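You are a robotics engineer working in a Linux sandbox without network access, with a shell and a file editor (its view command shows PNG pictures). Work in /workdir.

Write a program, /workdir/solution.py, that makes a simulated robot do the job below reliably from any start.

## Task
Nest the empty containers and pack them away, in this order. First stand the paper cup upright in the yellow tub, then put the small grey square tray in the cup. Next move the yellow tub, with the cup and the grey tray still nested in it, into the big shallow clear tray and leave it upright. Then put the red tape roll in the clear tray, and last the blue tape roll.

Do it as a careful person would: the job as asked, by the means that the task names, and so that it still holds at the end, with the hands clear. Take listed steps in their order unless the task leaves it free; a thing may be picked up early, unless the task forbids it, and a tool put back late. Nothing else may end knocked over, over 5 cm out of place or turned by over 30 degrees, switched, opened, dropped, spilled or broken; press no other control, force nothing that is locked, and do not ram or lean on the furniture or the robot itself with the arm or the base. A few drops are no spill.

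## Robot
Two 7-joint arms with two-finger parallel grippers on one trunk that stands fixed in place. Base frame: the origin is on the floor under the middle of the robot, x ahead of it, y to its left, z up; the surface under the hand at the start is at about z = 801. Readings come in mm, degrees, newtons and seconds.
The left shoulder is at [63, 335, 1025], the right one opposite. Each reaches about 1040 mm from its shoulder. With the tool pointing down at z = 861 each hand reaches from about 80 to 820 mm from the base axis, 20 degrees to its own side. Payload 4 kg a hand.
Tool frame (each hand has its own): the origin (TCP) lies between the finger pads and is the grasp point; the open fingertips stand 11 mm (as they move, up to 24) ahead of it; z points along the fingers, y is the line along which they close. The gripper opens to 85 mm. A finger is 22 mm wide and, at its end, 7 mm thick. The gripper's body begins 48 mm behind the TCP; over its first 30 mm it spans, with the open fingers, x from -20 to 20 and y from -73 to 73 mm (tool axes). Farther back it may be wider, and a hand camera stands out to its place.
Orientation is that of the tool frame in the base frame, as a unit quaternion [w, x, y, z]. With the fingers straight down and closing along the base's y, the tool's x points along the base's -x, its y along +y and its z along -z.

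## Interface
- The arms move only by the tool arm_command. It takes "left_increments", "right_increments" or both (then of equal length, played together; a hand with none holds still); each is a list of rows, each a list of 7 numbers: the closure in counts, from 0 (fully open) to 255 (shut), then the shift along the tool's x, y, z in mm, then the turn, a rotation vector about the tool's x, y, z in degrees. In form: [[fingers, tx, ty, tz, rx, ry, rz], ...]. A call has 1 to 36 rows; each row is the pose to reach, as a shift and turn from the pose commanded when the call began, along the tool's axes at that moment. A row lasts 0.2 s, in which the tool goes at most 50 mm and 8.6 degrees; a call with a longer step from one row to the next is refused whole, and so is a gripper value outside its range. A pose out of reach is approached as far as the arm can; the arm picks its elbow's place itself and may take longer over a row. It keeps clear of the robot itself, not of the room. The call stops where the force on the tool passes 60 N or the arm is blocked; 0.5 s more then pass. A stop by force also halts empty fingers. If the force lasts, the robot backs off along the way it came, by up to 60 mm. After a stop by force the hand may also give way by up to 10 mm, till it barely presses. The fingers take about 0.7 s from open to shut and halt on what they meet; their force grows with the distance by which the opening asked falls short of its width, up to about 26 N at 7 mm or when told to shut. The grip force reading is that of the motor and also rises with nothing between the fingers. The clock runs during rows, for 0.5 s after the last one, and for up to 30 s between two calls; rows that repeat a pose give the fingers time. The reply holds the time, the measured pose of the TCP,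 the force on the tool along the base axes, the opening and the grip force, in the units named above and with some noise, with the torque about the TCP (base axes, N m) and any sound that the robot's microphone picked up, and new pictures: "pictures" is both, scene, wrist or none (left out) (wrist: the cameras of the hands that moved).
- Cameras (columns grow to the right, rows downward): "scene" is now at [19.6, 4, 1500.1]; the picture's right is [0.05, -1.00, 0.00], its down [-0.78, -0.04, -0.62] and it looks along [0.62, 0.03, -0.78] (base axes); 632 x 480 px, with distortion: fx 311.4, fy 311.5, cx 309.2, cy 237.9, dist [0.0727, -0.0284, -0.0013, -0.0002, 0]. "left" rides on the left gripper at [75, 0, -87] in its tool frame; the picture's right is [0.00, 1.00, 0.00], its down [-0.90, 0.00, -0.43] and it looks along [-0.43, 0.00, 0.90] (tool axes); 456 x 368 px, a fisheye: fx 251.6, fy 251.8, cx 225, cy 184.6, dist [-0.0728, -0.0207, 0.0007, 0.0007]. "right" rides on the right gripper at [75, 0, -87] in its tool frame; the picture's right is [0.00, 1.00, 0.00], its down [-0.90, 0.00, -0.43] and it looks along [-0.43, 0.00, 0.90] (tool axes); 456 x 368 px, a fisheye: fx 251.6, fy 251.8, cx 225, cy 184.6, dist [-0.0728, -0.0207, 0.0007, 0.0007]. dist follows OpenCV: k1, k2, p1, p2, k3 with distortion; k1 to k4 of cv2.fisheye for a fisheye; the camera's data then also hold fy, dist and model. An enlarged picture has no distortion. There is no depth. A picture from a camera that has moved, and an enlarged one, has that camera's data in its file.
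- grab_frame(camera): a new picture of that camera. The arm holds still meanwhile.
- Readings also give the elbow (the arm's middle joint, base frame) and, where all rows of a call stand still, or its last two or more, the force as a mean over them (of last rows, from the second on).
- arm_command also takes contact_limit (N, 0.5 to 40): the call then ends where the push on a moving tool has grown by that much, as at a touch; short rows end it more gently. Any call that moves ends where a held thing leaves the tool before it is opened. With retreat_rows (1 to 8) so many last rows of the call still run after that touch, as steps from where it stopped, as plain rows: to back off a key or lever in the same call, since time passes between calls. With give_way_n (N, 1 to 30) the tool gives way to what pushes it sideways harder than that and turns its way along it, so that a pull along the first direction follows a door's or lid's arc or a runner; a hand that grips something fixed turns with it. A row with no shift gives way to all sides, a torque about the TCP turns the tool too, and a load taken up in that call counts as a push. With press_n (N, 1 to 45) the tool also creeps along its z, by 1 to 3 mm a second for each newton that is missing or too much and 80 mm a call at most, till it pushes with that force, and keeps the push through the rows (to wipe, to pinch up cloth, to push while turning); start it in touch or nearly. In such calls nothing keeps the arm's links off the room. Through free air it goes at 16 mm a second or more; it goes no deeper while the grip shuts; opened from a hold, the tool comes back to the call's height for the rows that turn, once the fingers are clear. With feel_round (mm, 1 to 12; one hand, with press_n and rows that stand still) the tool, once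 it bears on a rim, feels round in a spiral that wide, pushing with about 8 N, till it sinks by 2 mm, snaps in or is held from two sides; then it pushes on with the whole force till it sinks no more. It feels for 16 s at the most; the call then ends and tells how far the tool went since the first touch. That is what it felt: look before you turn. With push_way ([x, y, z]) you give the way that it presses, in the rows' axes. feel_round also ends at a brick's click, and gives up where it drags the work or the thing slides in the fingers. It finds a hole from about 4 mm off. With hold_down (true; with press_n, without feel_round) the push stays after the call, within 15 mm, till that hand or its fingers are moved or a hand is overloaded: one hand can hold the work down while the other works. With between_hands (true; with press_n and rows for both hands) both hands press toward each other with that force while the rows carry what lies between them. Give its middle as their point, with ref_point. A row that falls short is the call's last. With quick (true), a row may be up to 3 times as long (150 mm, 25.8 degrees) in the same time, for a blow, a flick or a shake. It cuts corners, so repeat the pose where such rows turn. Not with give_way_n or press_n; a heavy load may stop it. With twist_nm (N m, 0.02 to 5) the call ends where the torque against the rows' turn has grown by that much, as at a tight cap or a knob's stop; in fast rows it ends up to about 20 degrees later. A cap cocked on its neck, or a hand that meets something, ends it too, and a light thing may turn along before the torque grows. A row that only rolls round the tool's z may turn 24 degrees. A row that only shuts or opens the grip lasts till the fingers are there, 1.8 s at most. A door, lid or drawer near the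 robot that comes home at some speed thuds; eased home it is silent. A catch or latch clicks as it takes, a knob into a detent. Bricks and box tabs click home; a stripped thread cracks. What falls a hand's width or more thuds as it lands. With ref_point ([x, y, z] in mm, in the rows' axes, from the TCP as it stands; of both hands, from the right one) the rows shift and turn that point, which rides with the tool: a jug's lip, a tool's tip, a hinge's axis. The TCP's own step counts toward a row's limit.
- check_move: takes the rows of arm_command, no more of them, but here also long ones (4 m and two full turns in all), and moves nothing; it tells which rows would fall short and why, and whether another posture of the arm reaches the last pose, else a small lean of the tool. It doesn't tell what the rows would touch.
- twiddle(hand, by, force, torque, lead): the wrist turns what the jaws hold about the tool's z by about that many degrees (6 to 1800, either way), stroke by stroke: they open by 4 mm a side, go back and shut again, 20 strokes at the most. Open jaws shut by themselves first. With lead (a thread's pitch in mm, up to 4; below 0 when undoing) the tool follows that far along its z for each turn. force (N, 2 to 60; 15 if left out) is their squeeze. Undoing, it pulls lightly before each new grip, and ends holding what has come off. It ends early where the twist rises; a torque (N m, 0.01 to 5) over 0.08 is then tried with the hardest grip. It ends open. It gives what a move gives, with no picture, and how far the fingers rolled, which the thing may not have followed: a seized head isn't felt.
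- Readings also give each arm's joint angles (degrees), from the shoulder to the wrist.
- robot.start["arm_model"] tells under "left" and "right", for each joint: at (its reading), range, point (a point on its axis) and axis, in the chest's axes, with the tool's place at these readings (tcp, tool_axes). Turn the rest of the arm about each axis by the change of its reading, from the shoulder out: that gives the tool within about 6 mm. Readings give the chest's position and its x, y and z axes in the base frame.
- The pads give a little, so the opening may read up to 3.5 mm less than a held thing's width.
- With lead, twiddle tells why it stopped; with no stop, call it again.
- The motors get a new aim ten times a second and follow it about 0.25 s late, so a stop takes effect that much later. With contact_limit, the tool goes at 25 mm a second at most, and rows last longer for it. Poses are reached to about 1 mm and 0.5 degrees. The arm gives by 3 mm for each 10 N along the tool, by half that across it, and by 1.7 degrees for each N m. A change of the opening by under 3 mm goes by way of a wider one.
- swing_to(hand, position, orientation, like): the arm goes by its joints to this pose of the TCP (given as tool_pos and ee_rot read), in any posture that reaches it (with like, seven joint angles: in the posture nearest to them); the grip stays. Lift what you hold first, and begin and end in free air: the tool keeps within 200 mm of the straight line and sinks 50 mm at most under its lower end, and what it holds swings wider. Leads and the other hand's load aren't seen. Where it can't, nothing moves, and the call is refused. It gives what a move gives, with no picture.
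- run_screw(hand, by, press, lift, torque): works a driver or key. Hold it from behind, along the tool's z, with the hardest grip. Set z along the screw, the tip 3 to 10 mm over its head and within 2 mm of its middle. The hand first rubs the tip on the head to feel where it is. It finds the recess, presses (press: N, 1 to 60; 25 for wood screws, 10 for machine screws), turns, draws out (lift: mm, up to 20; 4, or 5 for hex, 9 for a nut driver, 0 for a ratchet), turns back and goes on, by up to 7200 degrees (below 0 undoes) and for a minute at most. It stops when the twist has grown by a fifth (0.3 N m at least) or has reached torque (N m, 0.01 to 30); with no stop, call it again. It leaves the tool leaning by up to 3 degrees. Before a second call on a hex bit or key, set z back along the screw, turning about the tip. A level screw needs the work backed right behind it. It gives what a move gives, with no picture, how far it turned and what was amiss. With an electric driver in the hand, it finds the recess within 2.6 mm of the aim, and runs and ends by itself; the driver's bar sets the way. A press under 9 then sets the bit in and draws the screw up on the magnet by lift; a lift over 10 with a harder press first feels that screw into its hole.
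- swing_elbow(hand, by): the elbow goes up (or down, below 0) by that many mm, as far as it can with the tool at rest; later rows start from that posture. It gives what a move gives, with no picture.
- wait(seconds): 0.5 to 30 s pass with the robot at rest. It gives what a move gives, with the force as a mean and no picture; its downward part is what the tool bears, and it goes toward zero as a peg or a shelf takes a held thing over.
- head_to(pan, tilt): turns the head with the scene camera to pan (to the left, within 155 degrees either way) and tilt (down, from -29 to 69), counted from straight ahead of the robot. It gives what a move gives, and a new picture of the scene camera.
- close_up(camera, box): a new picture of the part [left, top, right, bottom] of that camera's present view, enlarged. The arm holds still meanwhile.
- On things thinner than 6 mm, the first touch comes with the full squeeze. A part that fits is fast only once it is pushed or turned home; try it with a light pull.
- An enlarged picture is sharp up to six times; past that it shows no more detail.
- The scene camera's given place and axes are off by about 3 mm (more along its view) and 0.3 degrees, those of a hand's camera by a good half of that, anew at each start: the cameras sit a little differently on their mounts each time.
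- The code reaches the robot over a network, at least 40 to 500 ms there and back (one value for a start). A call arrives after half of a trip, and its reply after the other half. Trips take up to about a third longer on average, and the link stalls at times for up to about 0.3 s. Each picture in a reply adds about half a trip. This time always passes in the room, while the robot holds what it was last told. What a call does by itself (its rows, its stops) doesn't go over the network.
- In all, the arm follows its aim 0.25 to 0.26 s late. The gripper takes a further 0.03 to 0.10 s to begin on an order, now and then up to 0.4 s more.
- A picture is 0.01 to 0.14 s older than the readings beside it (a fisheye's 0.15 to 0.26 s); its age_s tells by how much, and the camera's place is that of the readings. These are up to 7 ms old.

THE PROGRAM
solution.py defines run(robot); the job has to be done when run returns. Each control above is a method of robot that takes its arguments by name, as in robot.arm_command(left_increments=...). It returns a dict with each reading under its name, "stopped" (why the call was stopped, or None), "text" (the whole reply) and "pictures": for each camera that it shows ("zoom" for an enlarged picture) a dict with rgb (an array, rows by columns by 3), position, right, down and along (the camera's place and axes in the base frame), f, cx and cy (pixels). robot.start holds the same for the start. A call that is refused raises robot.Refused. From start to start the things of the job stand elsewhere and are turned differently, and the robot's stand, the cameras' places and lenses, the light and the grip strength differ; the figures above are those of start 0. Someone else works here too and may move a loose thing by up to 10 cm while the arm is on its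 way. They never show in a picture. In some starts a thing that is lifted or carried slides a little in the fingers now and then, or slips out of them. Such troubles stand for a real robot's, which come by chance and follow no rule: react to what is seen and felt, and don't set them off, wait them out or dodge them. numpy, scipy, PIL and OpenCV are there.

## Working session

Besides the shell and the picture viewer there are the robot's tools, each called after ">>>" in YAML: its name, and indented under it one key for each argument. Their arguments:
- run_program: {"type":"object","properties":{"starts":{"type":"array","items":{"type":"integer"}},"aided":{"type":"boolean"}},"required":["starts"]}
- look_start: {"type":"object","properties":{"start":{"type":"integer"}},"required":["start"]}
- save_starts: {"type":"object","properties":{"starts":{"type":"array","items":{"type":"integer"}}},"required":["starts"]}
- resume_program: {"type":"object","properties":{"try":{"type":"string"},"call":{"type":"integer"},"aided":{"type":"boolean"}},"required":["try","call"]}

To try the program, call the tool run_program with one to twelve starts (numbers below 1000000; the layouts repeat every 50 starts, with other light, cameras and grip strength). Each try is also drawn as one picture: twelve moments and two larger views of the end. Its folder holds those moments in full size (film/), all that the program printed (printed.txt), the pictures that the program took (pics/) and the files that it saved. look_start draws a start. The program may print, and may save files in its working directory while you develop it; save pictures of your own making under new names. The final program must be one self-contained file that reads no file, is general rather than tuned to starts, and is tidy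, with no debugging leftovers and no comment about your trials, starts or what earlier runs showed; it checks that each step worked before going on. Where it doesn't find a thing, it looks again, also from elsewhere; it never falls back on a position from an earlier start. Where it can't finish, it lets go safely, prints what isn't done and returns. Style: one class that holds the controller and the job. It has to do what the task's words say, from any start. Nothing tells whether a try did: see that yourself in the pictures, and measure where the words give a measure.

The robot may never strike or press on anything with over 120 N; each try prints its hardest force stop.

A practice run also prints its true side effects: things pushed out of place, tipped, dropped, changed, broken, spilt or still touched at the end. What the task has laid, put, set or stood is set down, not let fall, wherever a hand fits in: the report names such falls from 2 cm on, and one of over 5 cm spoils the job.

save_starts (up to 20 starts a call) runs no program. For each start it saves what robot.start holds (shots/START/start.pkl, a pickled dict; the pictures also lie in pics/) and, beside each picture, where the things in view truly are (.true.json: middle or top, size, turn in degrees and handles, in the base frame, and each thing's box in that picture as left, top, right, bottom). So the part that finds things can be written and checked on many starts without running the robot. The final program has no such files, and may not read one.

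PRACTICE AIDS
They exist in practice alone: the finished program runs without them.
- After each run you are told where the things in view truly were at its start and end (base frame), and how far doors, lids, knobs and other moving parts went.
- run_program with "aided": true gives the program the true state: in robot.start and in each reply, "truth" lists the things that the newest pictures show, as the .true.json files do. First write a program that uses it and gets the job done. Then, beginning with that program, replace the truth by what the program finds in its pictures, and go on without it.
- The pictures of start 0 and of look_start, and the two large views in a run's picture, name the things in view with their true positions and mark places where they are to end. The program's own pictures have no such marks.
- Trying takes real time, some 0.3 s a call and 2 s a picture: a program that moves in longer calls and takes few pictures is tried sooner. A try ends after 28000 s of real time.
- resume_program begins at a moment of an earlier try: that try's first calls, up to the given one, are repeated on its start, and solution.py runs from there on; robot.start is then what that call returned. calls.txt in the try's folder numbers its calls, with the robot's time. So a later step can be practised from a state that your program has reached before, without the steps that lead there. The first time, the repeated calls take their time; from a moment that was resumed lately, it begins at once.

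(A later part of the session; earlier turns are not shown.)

View /workdir/tmp/m0.png

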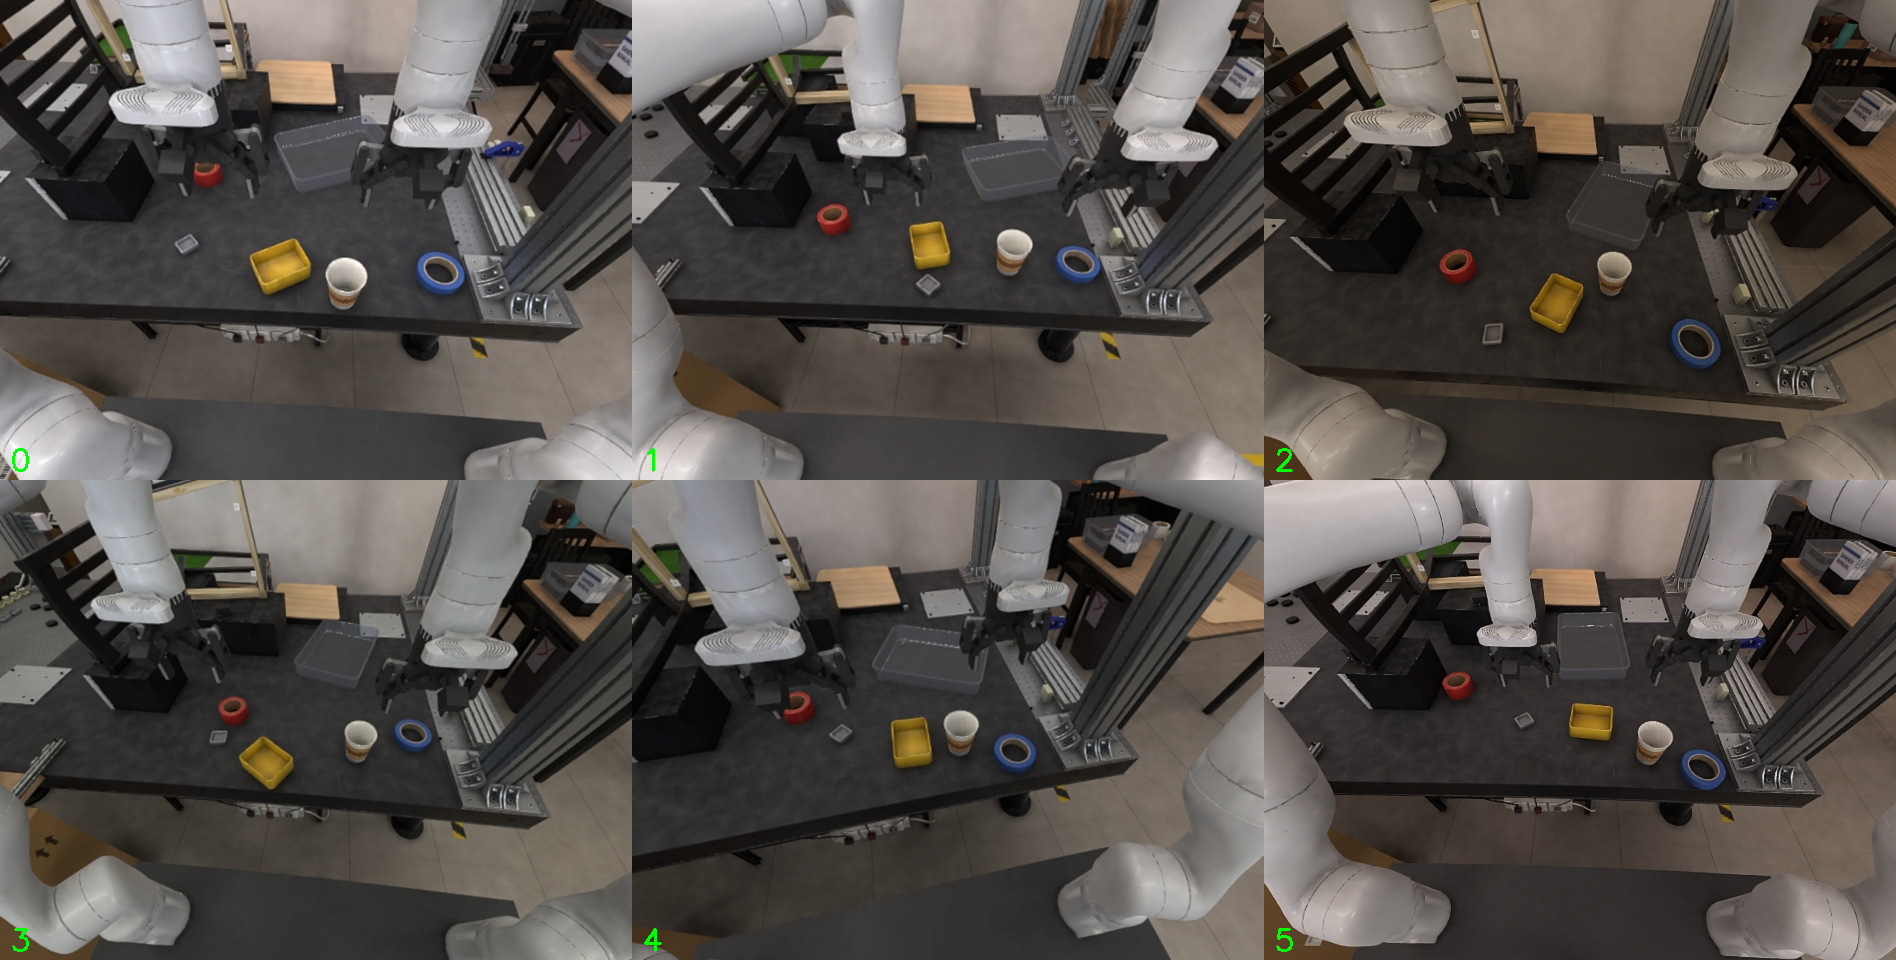

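View /workdir/tmp/m6.png

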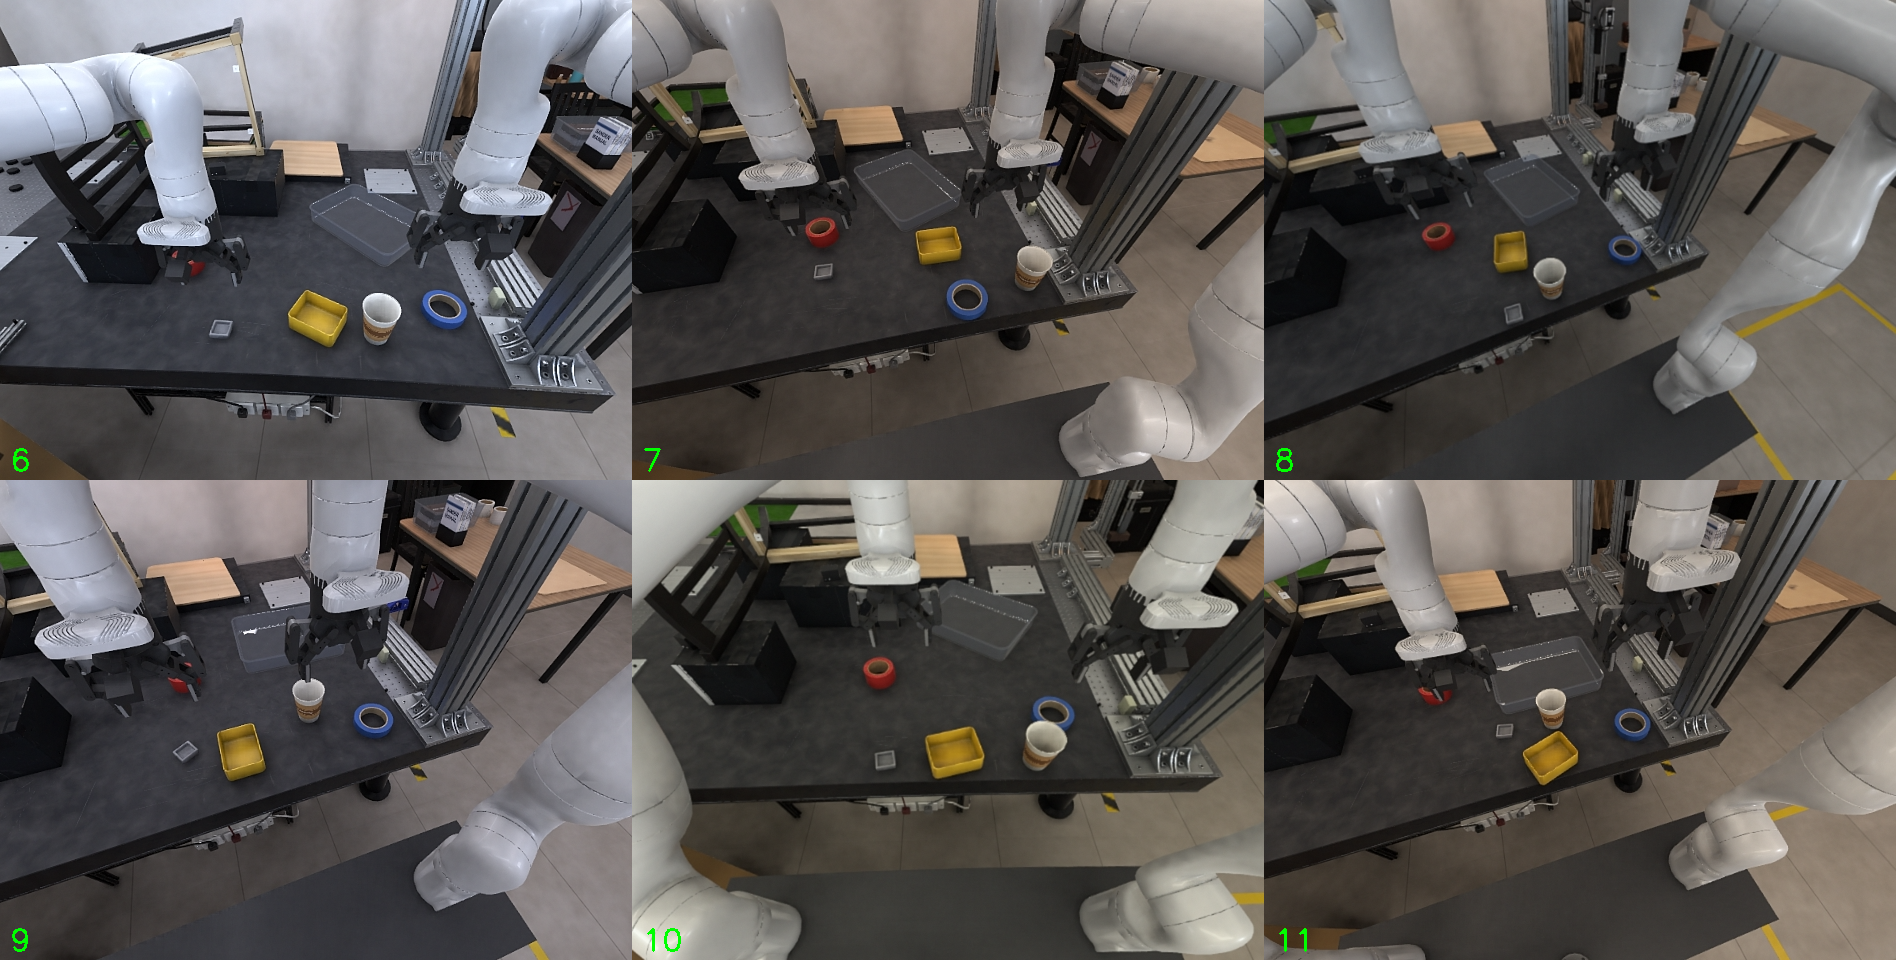

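View /workdir/tmp/m12.png

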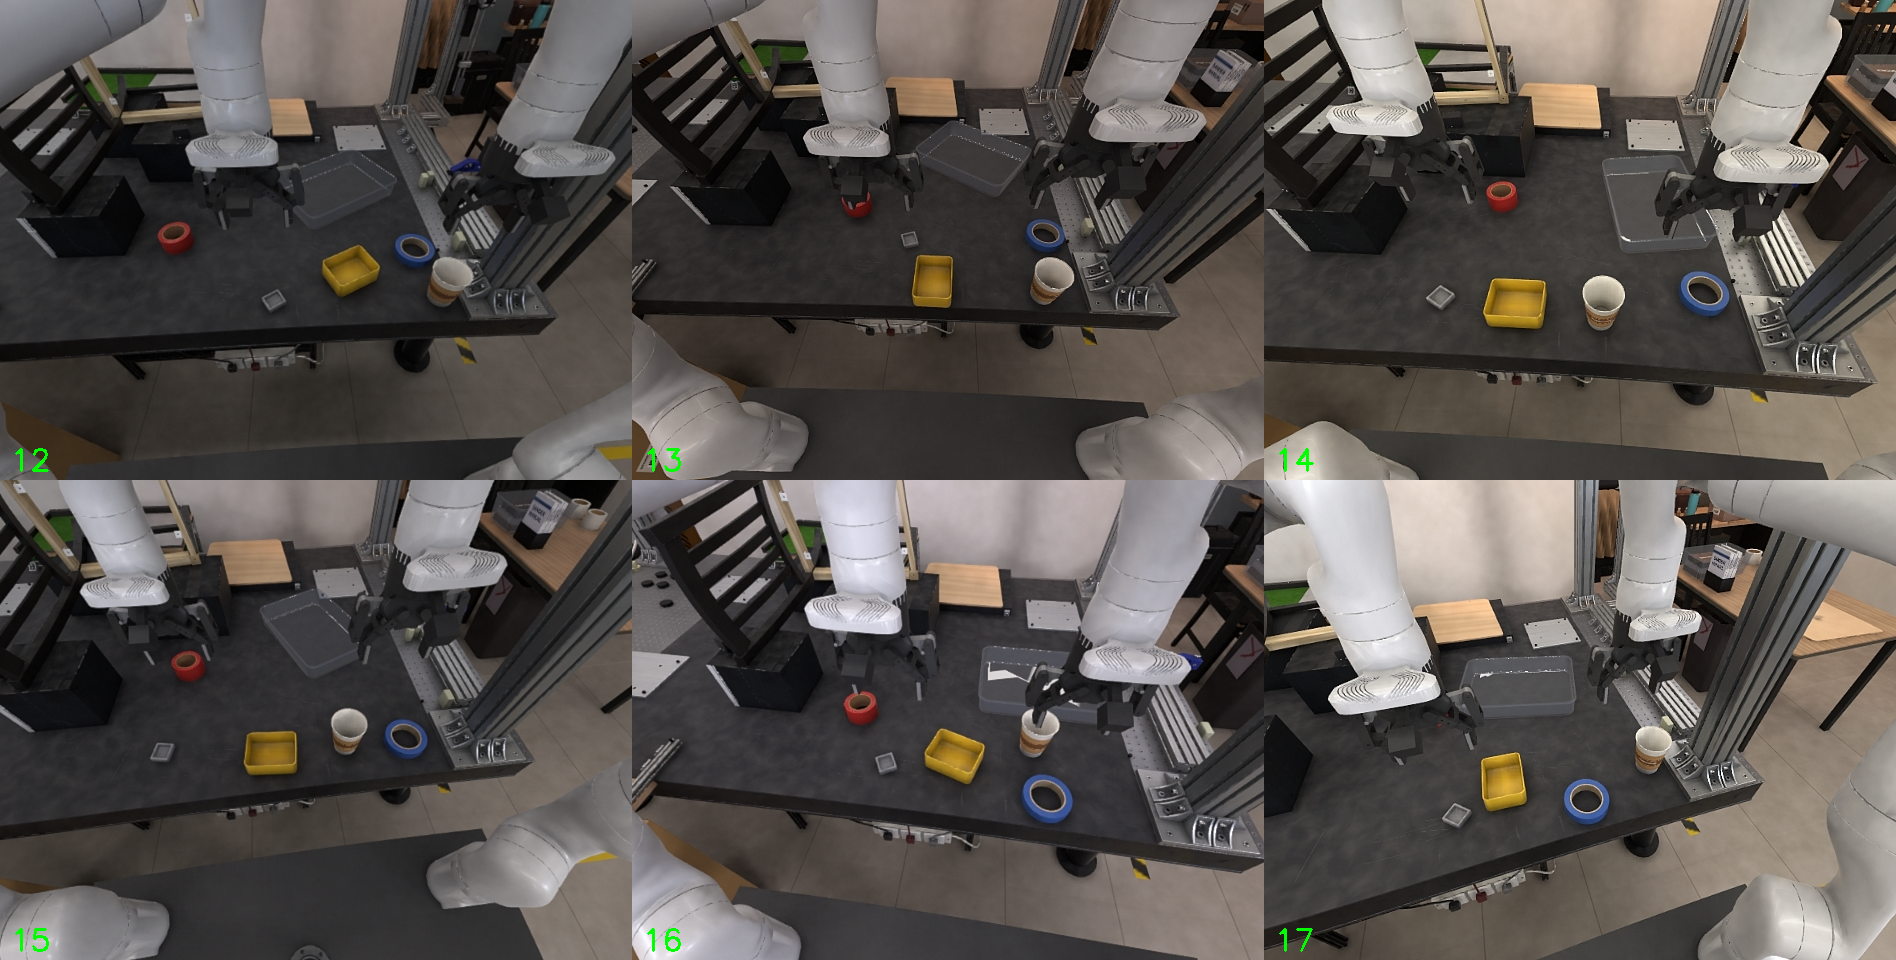

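>>> look_start:
  start: 0

```text
time_s: 0.0
left_tool_pos: [344.1, 152.5, 1203.2]
left_ee_rot: [0.0, 0.0, 1.0, 0.0]
left_ft_force: [0.2, -0.4, 0.9]
left_wrist_torque: [0.02, -0.01, 0.0]
left_gripper_width: 85.2
left_grasp_force: 0.2
left_joint angles: [32.2, 3.8, 0.4, 73.7, 0.0, 102.5, 148.3]
left_elbow: [86.2, 320.7, 1445.9]
right_tool_pos: [361.2, -105.5, 1177.0]
right_ee_rot: [0.0, 0.0, 1.0, 0.0]
right_ft_force: [0.0, -0.7, 0.4]
right_wrist_torque: [-0.01, 0.0, 0.02]
right_gripper_width: 85.4
right_grasp_force: 0.1
right_joint angles: [36.1, 8.8, -0.5, 72.8, 0.1, 98.4, 143.4]
right_elbow: [113.7, -296.3, 1442.5]
chest position: [0.1, -0.0, 1024.9]
chest axes: [[1.0, -0.0002, 0.0], [0.0002, 1.0, 0.0], [0.0, 0.0, 1.0]]
head pan, tilt: [3.0, 51.3]
pictures: runs/002_start0/pics/000_scene.png, runs/002_start0/pics/000_right.png, runs/002_start0/pics/000_left.png
```

```bash
cd /workdir && cat > solution.py <<'EOF'
import numpy as np, cv2, pickle, time, os
from scipy.spatial.transform import Rotation as Rot
def proj(p, P):
    d=np.asarray(P,float)-p['position']; c=np.array([d@p['right'],d@p['down'],d@p['along']])
    x,y=c[0]/c[2],c[1]/c[2]; k=p['dist']; r2=x*x+y*y; g=1+k[0]*r2+k[1]*r2*r2
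    return p['cx']+p['f']*x*g, p['cy']+p['f']*y*g, c[2]
def pose(r,h):
    q=r[h+'_ee_rot']; return np.array(r[h+'_tool_pos']), Rot.from_quat([q[1],q[2],q[3],q[0]]).as_matrix()
def rows(r,h,p,R,g):
    p0,R0=pose(r,h); t=R0.T@(np.array(p)-p0); w=np.degrees(Rot.from_matrix(R0.T@R).as_rotvec())
    n=int(max(np.linalg.norm(t)/45,np.linalg.norm(w)/8))+1
    return [[g]+list(t*k/n)+list(w*k/n) for k in range(1,n+1)]
def run(robot):
    print(os.getcwd(), os.listdir('.'), [a for a in dir(robot) if not a.startswith('_')])
    s=robot.start; p=s['pictures']['scene']
    print(s['truth'])
    r=s
    def T(l,az=0):
        return Rot.from_euler('z',az,degrees=True).as_matrix()@Rot.from_euler('y',-l,degrees=True).as_matrix()@np.diag([1.,-1,-1])
    def q(R):
        a=Rot.from_matrix(R).as_quat(); return [a[3],a[0],a[1],a[2]]
    t=time.time()
    r=robot.swing_to(hand='left',position=[420,380,1150],orientation=q(T(0)),like=[0,10,0,70,0,100,-60]); print(r['text'],time.time()-t)
    r=robot.swing_to(hand='right',position=[330,-335,1150],orientation=q(T(0)),like=[0,10,0,70,0,100,0]); print(r['text'],time.time()-t)
    r=robot.grab_frame(camera='scene'); print(r['text'], r.keys(),time.time()-t)
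    for th in s['truth']:
        if 'centre' in th:
            u,v,d=proj(p,th['centre']); h=max(th['size'])*0.75*p['f']/d
            z=robot.close_up(camera='scene',box=[int(u-h),int(v-h),int(u+h),int(v+h)])
            print(th['name'],z['text'],{k:(v.shape if k=='rgb' else v) for k,v in z['pictures']['zoom'].items()},time.time()-t)
    r=robot.wait(seconds=0.5); print(r['text'])
    c=robot.check_move(left_increments=rows(r,'left',[950,0,900],T(45,-20),0)); print(c)
    c=robot.check_move(left_increments=rows(r,'left',[1050,0,900],T(45,-20),0)); print(c)
    r=robot.arm_command(left_increments=rows(r,'left',[500,377,900],T(0),0),pictures='both'); print(r['text'],time.time()-t)
    z=robot.close_up(camera='left',box=[150,100,300,220]); print({k:(v.shape if k=='rgb' else v) for k,v in z['pictures']['zoom'].items()})
    r=robot.arm_command(left_increments=rows(r,'left',[450,200,1150],T(80,-60),255),pictures='both'); print(r['text'],time.time()-t)
    r=robot.head_to(pan=-50,tilt=20); print(r['text'])
    r=robot.head_to(pan=0,tilt=0)
    r=robot.head_to(pan=50,tilt=20)
EOF
```

```text
(no output)
```

>>> run_program:
  starts: [0]
  aided: true

```text
start 0: the program ran to its end; ended at 37 s after 18 calls; force stops 0; side effects: none; picture: runs/003_start0/film.png
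truly, at the start (base frame, mm): paper cup middle [391.0, -54.0, 858.0], turned 94.0 degrees; count tub top [460.0, 106.0, 805.0], turned -61.0 degrees; bracket tray middle [532.0, 377.0, 809.0], turned 44.0 degrees; yellow parts tub middle [460.0, 106.0, 829.0], turned -61.0 degrees; tub tray top [946.0, -34.0, 805.0], turned 113.0 degrees; tape roll middle [820.0, 390.0, 825.0], turned 71.0 degrees; clear top tray middle [946.0, -34.0, 832.0], turned 113.0 degrees; masking tape middle [472.0, -302.0, 814.0], turned 129.0 degrees
truly, at the end (base frame, mm): paper cup middle [391.0, -54.0, 858.0], turned 94.0 degrees; count tub top [460.0, 106.0, 805.0], turned -61.0 degrees; bracket tray middle [532.0, 377.0, 809.0], turned 44.0 degrees; yellow parts tub middle [460.0, 106.0, 829.0], turned -61.0 degrees; tub tray top [946.0, -34.0, 805.0], turned 113.0 degrees; tape roll middle [820.0, 390.0, 825.0], turned 71.0 degrees; clear top tray middle [946.0, -34.0, 832.0], turned 113.0 degrees; masking tape middle [472.0, -302.0, 814.0], turned 129.0 degrees
2]
left_gripper_width: 85.2
left_grasp_force: 0.1
left_joint angles: [-35.0, 35.2, -44.8, 98.2, 28.3, 58.8, -19.7]
left_elbow: [249.6, 473.6, 1372.3]
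right_tool_pos: [330.4, -335.2, 1150.2]
right_ee_rot: [0.002, 1.0, 0.001, 0.001]
right_ft_force: [0.8, -0.6, 1.2]
right_wrist_torque: [-0.05, 0.0, -0.01]
right_gripper_width: 85.4
right_grasp_force: 0.0
right_joint angles: [-15.9, -5.9, -12.7, 92.7, -1.1, 92.9, 3.3]
right_elbow: [13.7, -323.1, 1444.3]
left joints allow a turn about the tool's z of: [230.0, -240.0]
chest position: [-0.0, -0.0, 1024.9]
chest axes: [[1.0, 0.0, 0.0001], [0.0, 1.0, 0.0], [-0.0001, 0.0, 1.0]]
head pan, tilt: [3.0, 51.3] 22.161327362060547
{'position': array([577.5, 377.6, 988.5]), 'right': array([-5.e-04, -1.e+00, -9.e-04]), 'down': array([-9.025e-01,  2.000e-04,  4.307e-01]), 'along': array([-0.4307,  0.0011, -0.9025]), 'f': 700.1, 'cx': 227.8, 'cy': 304.9, 'age_s': 0.242, 'rgb': (456, 456, 3)}
time_s: 29.7
left_tool_pos: [446.4, 201.0, 1150.3]
left_ee_rot: [0.319, 0.661, -0.385, 0.559]
left_ft_force: [0.1, -0.4, 0.8]
left_wrist_torque: [0.0, 0.0, -0.03]
left_gripper_width: 0.0
left_grasp_force: 19.9
left_joint angles: [-81.9, 66.8, -110.7, 128.8, 19.2, 13.4, 41.4]
left_elbow: [96.2, 715.8, 1194.6]
right_tool_pos: [330.5, -335.1, 1150.1]
right_ee_rot: [0.002, 1.0, 0.001, 0.001]
right_ft_force: [-0.1, -0.2, 0.1]
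right_wrist_torque: [-0.03, 0.03, 0.02]
right_gripper_width: 85.4
right_grasp_force: 0.0
right_joint angles: [-15.9, -5.8, -12.7, 92.7, -1.1, 92.9, 3.3]
right_elbow: [13.7, -323.1, 1444.3]
left joints allow a turn about the tool's z of: [190.0, -310.0]
chest position: [0.1, -0.0, 1024.9]
chest axes: [[1.0, 0.0, 0.0], [0.0, 1.0, 0.0], [0.0, 0.0, 1.0]]
head pan, tilt: [3.0, 51.3] 27.044045448303223
time_s: 32.1
left_tool_pos: [446.6, 201.2, 1149.9]
left_ee_rot: [0.32, 0.662, -0.385, 0.559]
left_ft_force: [0.2, -0.2, 0.1]
left_wrist_torque: [-0.03, 0.0, 0.02]
left_gripper_width: 0.0
left_grasp_force: 19.6
left_joint angles: [-81.9, 66.9, -110.6, 128.8, 19.2, 13.4, 41.4]
left_elbow: [96.2, 715.8, 1194.6]
right_tool_pos: [330.5, -335.1, 1150.1]
right_ee_rot: [0.002, 1.0, 0.001, 0.001]
right_ft_force: [-0.1, 0.2, 0.1]
right_wrist_torque: [0.03, 0.0, 0.02]
right_gripper_width: 85.4
right_grasp_force: 0.0
right_joint angles: [-15.9, -5.8, -12.7, 92.7, -1.1, 92.9, 3.3]
right_elbow: [13.7, -323.1, 1444.3]
chest position: [0.1, -0.0, 1024.9]
chest axes: [[1.0, 0.0, 0.0], [0.0, 1.0, 0.0], [0.0, 0.0, 1.0]]
head pan, tilt: [-50.1, 20.0]
```

```bash
cd /workdir/runs/003_start0 && ls -R . && cat calls.txt | cut -c1-200 && grep -v -E "^(left|right)_(ft|wrist|grasp|gripper)|^chest" printed.txt | cut -c1-900 | head -70
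```

```text
.:
calls.txt
film
film.png
pics
printed.txt
solution.py

./film:
00_0s.png
01_9s.png
02_17s.png
03_17s.png
04_22s.png
05_25s.png
06_25s.png
07_30s.png
08_32s.png
09_34s.png
10_36s.png
11_37s.png

./pics:
000_left.json
000_left.png
000_right.json
000_right.png
000_scene.json
000_scene.png
005_scene.json
005_scene.png
006_zoom.json
006_zoom.png
007_zoom.json
007_zoom.png
008_zoom.json
008_zoom.png
009_zoom.json
009_zoom.png
010_zoom.json
010_zoom.png
011_zoom.json
011_zoom.png
016_left.json
016_left.png
016_scene.json
016_scene.png
017_zoom.json
017_zoom.png
018_left.json
018_left.png
018_scene.json
018_scene.png
019_scene.json
019_scene.png
020_scene.json
020_scene.png
021_scene.json
021_scene.png
1 8.5 s swing_to
2 16.6 s swing_to
3 17.0 s grab_frame
4 17.6 s close_up
5 18.2 s close_up
6 18.8 s close_up
7 19.4 s close_up
8 20.0 s close_up
9 20.6 s close_up
10 22.2 s wait
11 22.6 s check_move
12 23.0 s check_move
13 25.1 s arm_command
14 25.9 s close_up
15 29.7 s arm_command
16 32.1 s head_to
17 34.3 s head_to
18 36.5 s head_to
/workdir/runs/003_start0 ['.link', 'solution.py', 'printed.txt', 'pics'] ['Refused', 'start']
[{'name': 'paper cup', 'centre': [391.0, -54.0, 858.0], 'size': [90.0, 88.0, 112.0], 'yaw': 94.0, 'tilt': 0, 'foot_top_z': [801.0, 914.0]}, {'name': 'count tub', 'top': [460.0, 106.0, 805.0], 'size': [124.0, 94.0], 'yaw': -61.0}, {'name': 'bracket tray', 'centre': [532.0, 377.0, 809.0], 'size': [46.0, 50.0, 16.0], 'yaw': 44.0, 'tilt': 0, 'foot_top_z': [801.0, 817.0]}, {'name': 'yellow parts tub', 'centre': [460.0, 106.0, 829.0], 'size': [130.0, 100.0, 55.0], 'yaw': -61.0, 'tilt': 0, 'foot_top_z': [801.0, 856.0]}, {'name': 'tub tray', 'top': [946.0, -34.0, 805.0], 'size': [360.0, 250.0], 'yaw': 113.0}, {'name': 'tape roll', 'centre': [820.0, 390.0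, 825.0], 'size': [90.0, 86.0, 48.0], 'yaw': 71.0, 'tilt': 0, 'foot_top_z': [801.0, 849.0]}, {'name': 'clear top tray', 'centre': [946.0, -34.0, 832.0], 'size': [370.0, 260.0, 62.0], 'yaw': 113.0, 'tilt': 0, 'foot_top_z': [801.0, 863.0]}, {'name'
time_s: 8.5
left_tool_pos: [419.8, 380.4, 1150.1]
left_ee_rot: [-0.001, 1.0, 0.0, -0.002]
left_joint angles: [-50.2, 12.3, -54.1, 78.7, 10.1, 94.2, -2.6]
left_elbow: [109.9, 400.2, 1440.1]
right_tool_pos: [361.2, -105.5, 1177.0]
right_ee_rot: [0.0, 0.0, 1.0, 0.0]
right_joint angles: [36.1, 8.8, -0.5, 72.8, 0.1, 98.4, 143.4]
right_elbow: [113.7, -296.3, 1442.5]
head pan, tilt: [3.0, 51.3] 4.37997031211853
time_s: 16.6
left_tool_pos: [419.9, 380.3, 1150.1]
left_ee_rot: [-0.001, 1.0, 0.0, -0.002]
left_joint angles: [-50.2, 12.3, -54.1, 78.7, 10.1, 94.2, -2.6]
left_elbow: [109.9, 400.2, 1440.1]
right_tool_pos: [330.4, -335.2, 1150.2]
right_ee_rot: [0.002, 1.0, 0.0, 0.001]
right_joint angles: [-15.9, -5.9, -12.7, 92.7, -1.1, 92.9, 3.3]
right_elbow: [13.7, -323.1, 1444.3]
head pan, tilt: [3.0, 51.3] 8.866937637329102
taken dict_keys(['stopped', 'text', 'taken', 'truth', 'pictures']) 10.265658378601074
paper cup 6.68 times; it has an f, cx and cy of its own {'position': array([  19.6,    4. , 1500.1]), 'right': array([ 0.0519, -0.9987,  0.    ]), 'down': array([-0.7799, -0.0405, -0.6246]), 'along': array([ 0.6238,  0.0324, -0.7809]), 'f': 2081.7, 'cx': 100.6, 'cy': -81.0, 'age_s': 0.049, 'rgb': (479, 632, 3)} 11.189305782318115
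bracket tray 16.13 times; it has an f, cx and cy of its own {'position': array([  19.6,    4. , 1500.1]), 'right': array([ 0.0519, -0.9987,  0.    ]), 'down': array([-0.7799, -0.0405, -0.6246]), 'along': array([ 0.6238,  0.0324, -0.7809]), 'f': 5023.9, 'cx': 2321.1, 'cy': 148.6, 'age_s': 0.026, 'rgb': (479, 632, 3)} 12.105402708053589
yellow parts tub 6.32 times; it has an f, cx and cy of its own {'position': array([  19.6,    4. , 1500.1]), 'right': array([ 0.0519, -0.9987,  0.    ]), 'down': array([-0.7799, -0.0405, -0.6246]), 'along': array([ 0.6238,  0.0324, -0.7809]), 'f': 1966.5, 'cx': 512.0, 'cy': 68.8, 'age_s': 0.036, 'rgb': (479, 632, 3)} 13.088161706924438
tape roll 11.79 times; it has an f, cx and cy of its own {'position': array([  19.6,    4. , 1500.1]), 'right': array([ 0.0519, -0.9987,  0.    ]), 'down': array([-0.7799, -0.0405, -0.6246]), 'along': array([ 0.6238,  0.0324, -0.7809]), 'f': 3672.5, 'cx': 1535.8, 'cy': 1012.5, 'age_s': 0.037, 'rgb': (479, 632, 3)} 14.031812906265259
clear top tray 3.11 times; it has an f, cx and cy of its own {'position': array([  19.6,    4. , 1500.1]), 'right': array([ 0.0519, -0.9987,  0.    ]), 'down': array([-0.7799, -0.0405, -0.6246]), 'along': array([ 0.6238,  0.0324, -0.7809]), 'f': 969.1, 'cx': 241.3, 'cy': 506.1, 'age_s': 0.037, 'rgb': (479, 632, 3)} 15.449228286743164
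masking tape 7.43 times; it has an f, cx and cy of its own {'position': array([  19.6,    4. , 1500.1]), 'right': array([ 0.0519, -0.9987,  0.    ]), 'down': array([-0.7799, -0.0405, -0.6246]), 'along': array([ 0.6238,  0.0324, -0.7809]), 'f': 2314.5, 'cx': -621.4, 'cy': -8.3, 'age_s': 0.037, 'rgb': (479, 632, 3)} 16.603960752487183
time_s: 22.2
left_tool_pos: [419.8, 380.3, 1150.1]
left_ee_rot: [-0.001, 1.0, 0.0, -0.002]
left_mean force: [0.22, 0.25, 0.13]
left_joint angles: [-50.2, 12.3, -54.1, 78.7, 10.1, 94.2, -2.6]
left_elbow: [109.9, 400.2, 1440.1]
right_tool_pos: [330.5, -335.1, 1150.1]
right_ee_rot: [0.002, 1.0, 0.001, 0.001]
right_mean force: [-0.04, -0.09, 0.07]
right_joint angles: [-15.9, -5.8, -12.7, 92.7, -1.1, 92.9, 3.3]
right_elbow: [13.7, -323.1, 1444.3]
head pan, tilt: [3.0, 51.3]
{'stopped': None, 'text': 'every row is in reach', 'every row is in reach': '', 'truth': [{'name': 'paper cup', 'centre': [391.0, -54.0, 858.0], 'size': [90.0, 88.0, 112.0], 'yaw': 94.0, 'tilt': 0, 'foot_top_z': [801.0, 914.0]}, {'name': 'count tub', 'top': [460.0, 106.0, 805.0], 'size': [124.0, 94.0], 'yaw': -61.0}, {'name': 'bracket tray', 'centre': [532.0, 377.0, 809.0], 'size': [46.0, 50.0, 16.0], 'yaw': 44.0, 'tilt': 0, 'foot_top_z': [801.0, 817.0]}, {'name': 'yellow parts tub', 'centre': [460.0, 106.0, 829.0], 'size': [130.0, 100.0, 55.0], 'yaw': -61.0, 'tilt': 0, 'foot_top_z': [801.0, 856.0]}, {'name': 'tub tray', 'top': [946.0, -34.0, 805.0], 'size': [360.0, 250.0], 'yaw': 113.0}, {'name': 'tape roll', 'centre': [820.0, 390.0, 825.0], 'size': [90.0, 86.0, 48.0], 'yaw': 71.0, 'tilt': 0, 'foot_top_z': [801.0, 849.0]}, {'name': 'clear top tray', 'centre': [946.0, -34.0, 832.0], 'siz
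{'stopped': None, 'text': 'left hand would fall short: row 15, 16, 17, 18 (row 15: joint 4 at its end (1 is at the shoulder); short by 33.0 mm and 2.0 degrees; no clear posture reaches the last pose from here)', 'left hand would fall short': 'row 15, 16, 17, 18 (row 15: joint 4 at its end (1 is at the shoulder); short by 33.0 mm and 2.0 degrees; no clear posture reaches the last pose from here)', 'truth': [{'name': 'paper cup', 'centre': [391.0, -54.0, 858.0], 'size': [90.0, 88.0, 112.0], 'yaw': 94.0, 'tilt': 0, 'foot_top_z': [801.0, 914.0]}, {'name': 'count tub', 'top': [460.0, 106.0, 805.0], 'size': [124.0, 94.0], 'yaw': -61.0}, {'name': 'bracket tray', 'centre': [532.0, 377.0, 809.0], 'size': [46.0, 50.0, 16.0], 'yaw': 44.0, 'tilt': 0, 'foot_top_z': [801.0, 817.0]}, {'name': 'yellow parts tub', 'centre': [460.0, 106.0, 829.0], 'size': [130.0, 100.0, 55.0], 'yaw': -61.0, 'tilt': 0, 'fo
time_s: 25.1
left_tool_pos: [502.0, 376.5, 900.5]
left_ee_rot: [0.0, 1.0, 0.001, -0.002]
left_joint angles: [-35.0, 35.2, -44.8, 98.2, 28.3, 58.8, -19.7]
left_elbow: [249.6, 473.6, 1372.3]
right_tool_pos: [330.4, -335.2, 1150.2]
right_ee_rot: [0.002, 1.0, 0.001, 0.001]
right_joint angles: [-15.9, -5.9, -12.7, 92.7, -1.1, 92.9, 3.3]
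right_elbow: [13.7, -323.1, 1444.3]
left joints allow a turn about the tool's z of: [230.0, -240.0]
head pan, tilt: [3.0, 51.3] 22.161327362060547
{'position': array([577.5, 377.6, 988.5]), 'right': array([-5.e-04, -1.e+00, -9.e-04]), 'down': array([-9.025e-01,  2.000e-04,  4.307e-01]), 'along': array([-0.4307,  0.0011, -0.9025]), 'f': 700.1, 'cx': 227.8, 'cy': 304.9, 'age_s': 0.242, 'rgb': (456, 456, 3)}
time_s: 29.7
left_tool_pos: [446.4, 201.0, 1150.3]
left_ee_rot: [0.319, 0.661, -0.385, 0.559]
left_joint angles: [-81.9, 66.8, -110.7, 128.8, 19.2, 13.4, 41.4]
left_elbow: [96.2, 715.8, 1194.6]
right_tool_pos: [330.5, -335.1, 1150.1]
right_ee_rot: [0.002, 1.0, 0.001, 0.001]
right_joint angles: [-15.9, -5.8, -12.7, 92.7, -1.1, 92.9, 3.3]
right_elbow: [13.7, -323.1, 1444.3]
left joints allow a turn about the tool's z of: [190.0, -310.0]
head pan, tilt: [3.0, 51.3] 27.044045448303223
time_s: 32.1
left_tool_pos: [446.6, 201.2, 1149.9]
left_ee_rot: [0.32, 0.662, -0.385, 0.559]
left_joint angles: [-81.9, 66.9, -110.6, 128.8, 19.2, 13.4, 41.4]
```

View /workdir/runs/003_start0/film.png

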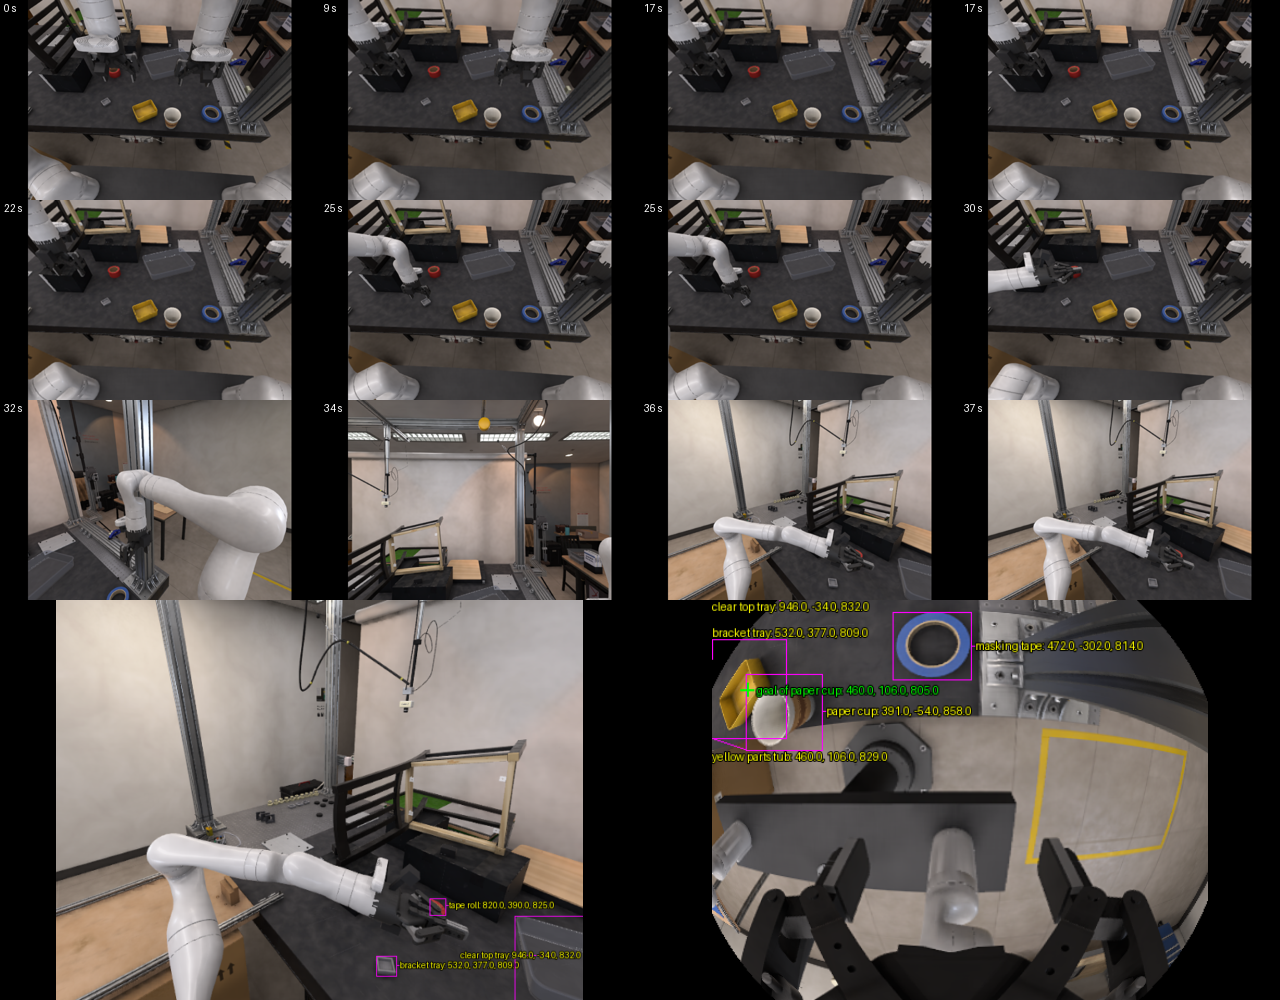

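```bash
cd /workdir && cat > mont.py <<'EOF'
import sys, cv2, numpy as np
def mont(ims, cols=3, w=632, h=480, labels=None):
    out=[]
    for i,im in enumerate(ims):
        s=min(w/im.shape[1],h/im.shape[0]); im=cv2.resize(im,None,fx=s,fy=s,interpolation=cv2.INTER_AREA if s<1 else cv2.INTER_CUBIC)[:h,:w]
        c=np.zeros((h,w,3),np.uint8); c[:im.shape[0],:im.shape[1]]=im
        if labels: cv2.putText(c,labels[i],(4,16),0,0.5,(0,255,0),1)
        out.append(c)
    while len(out)%cols: out.append(np.zeros((h,w,3),np.uint8))
    return np.vstack([np.hstack(out[i:i+cols]) for i in range(0,len(out),cols)])
if __name__=='__main__':
    o,cols,w,h=sys.argv[1],*map(int,sys.argv[2:5]); fs=sys.argv[5:]
    cv2.imwrite(o,mont([cv2.imread(f) for f in fs],cols,w,h,[f.split('/')[-1][:-4] for f in fs]))
EOF
python3 mont.py tmp/a.png 3 632 480 runs/003_start0/pics/00[6-9]_zoom.png runs/003_start0/pics/01[01]_zoom.png; python3 mont.py tmp/b.png 3 632 480 runs/003_start0/pics/{005_scene,016_left,017_zoom,018_left,018_scene,019_scene}.png
```

```text
(no output)
```

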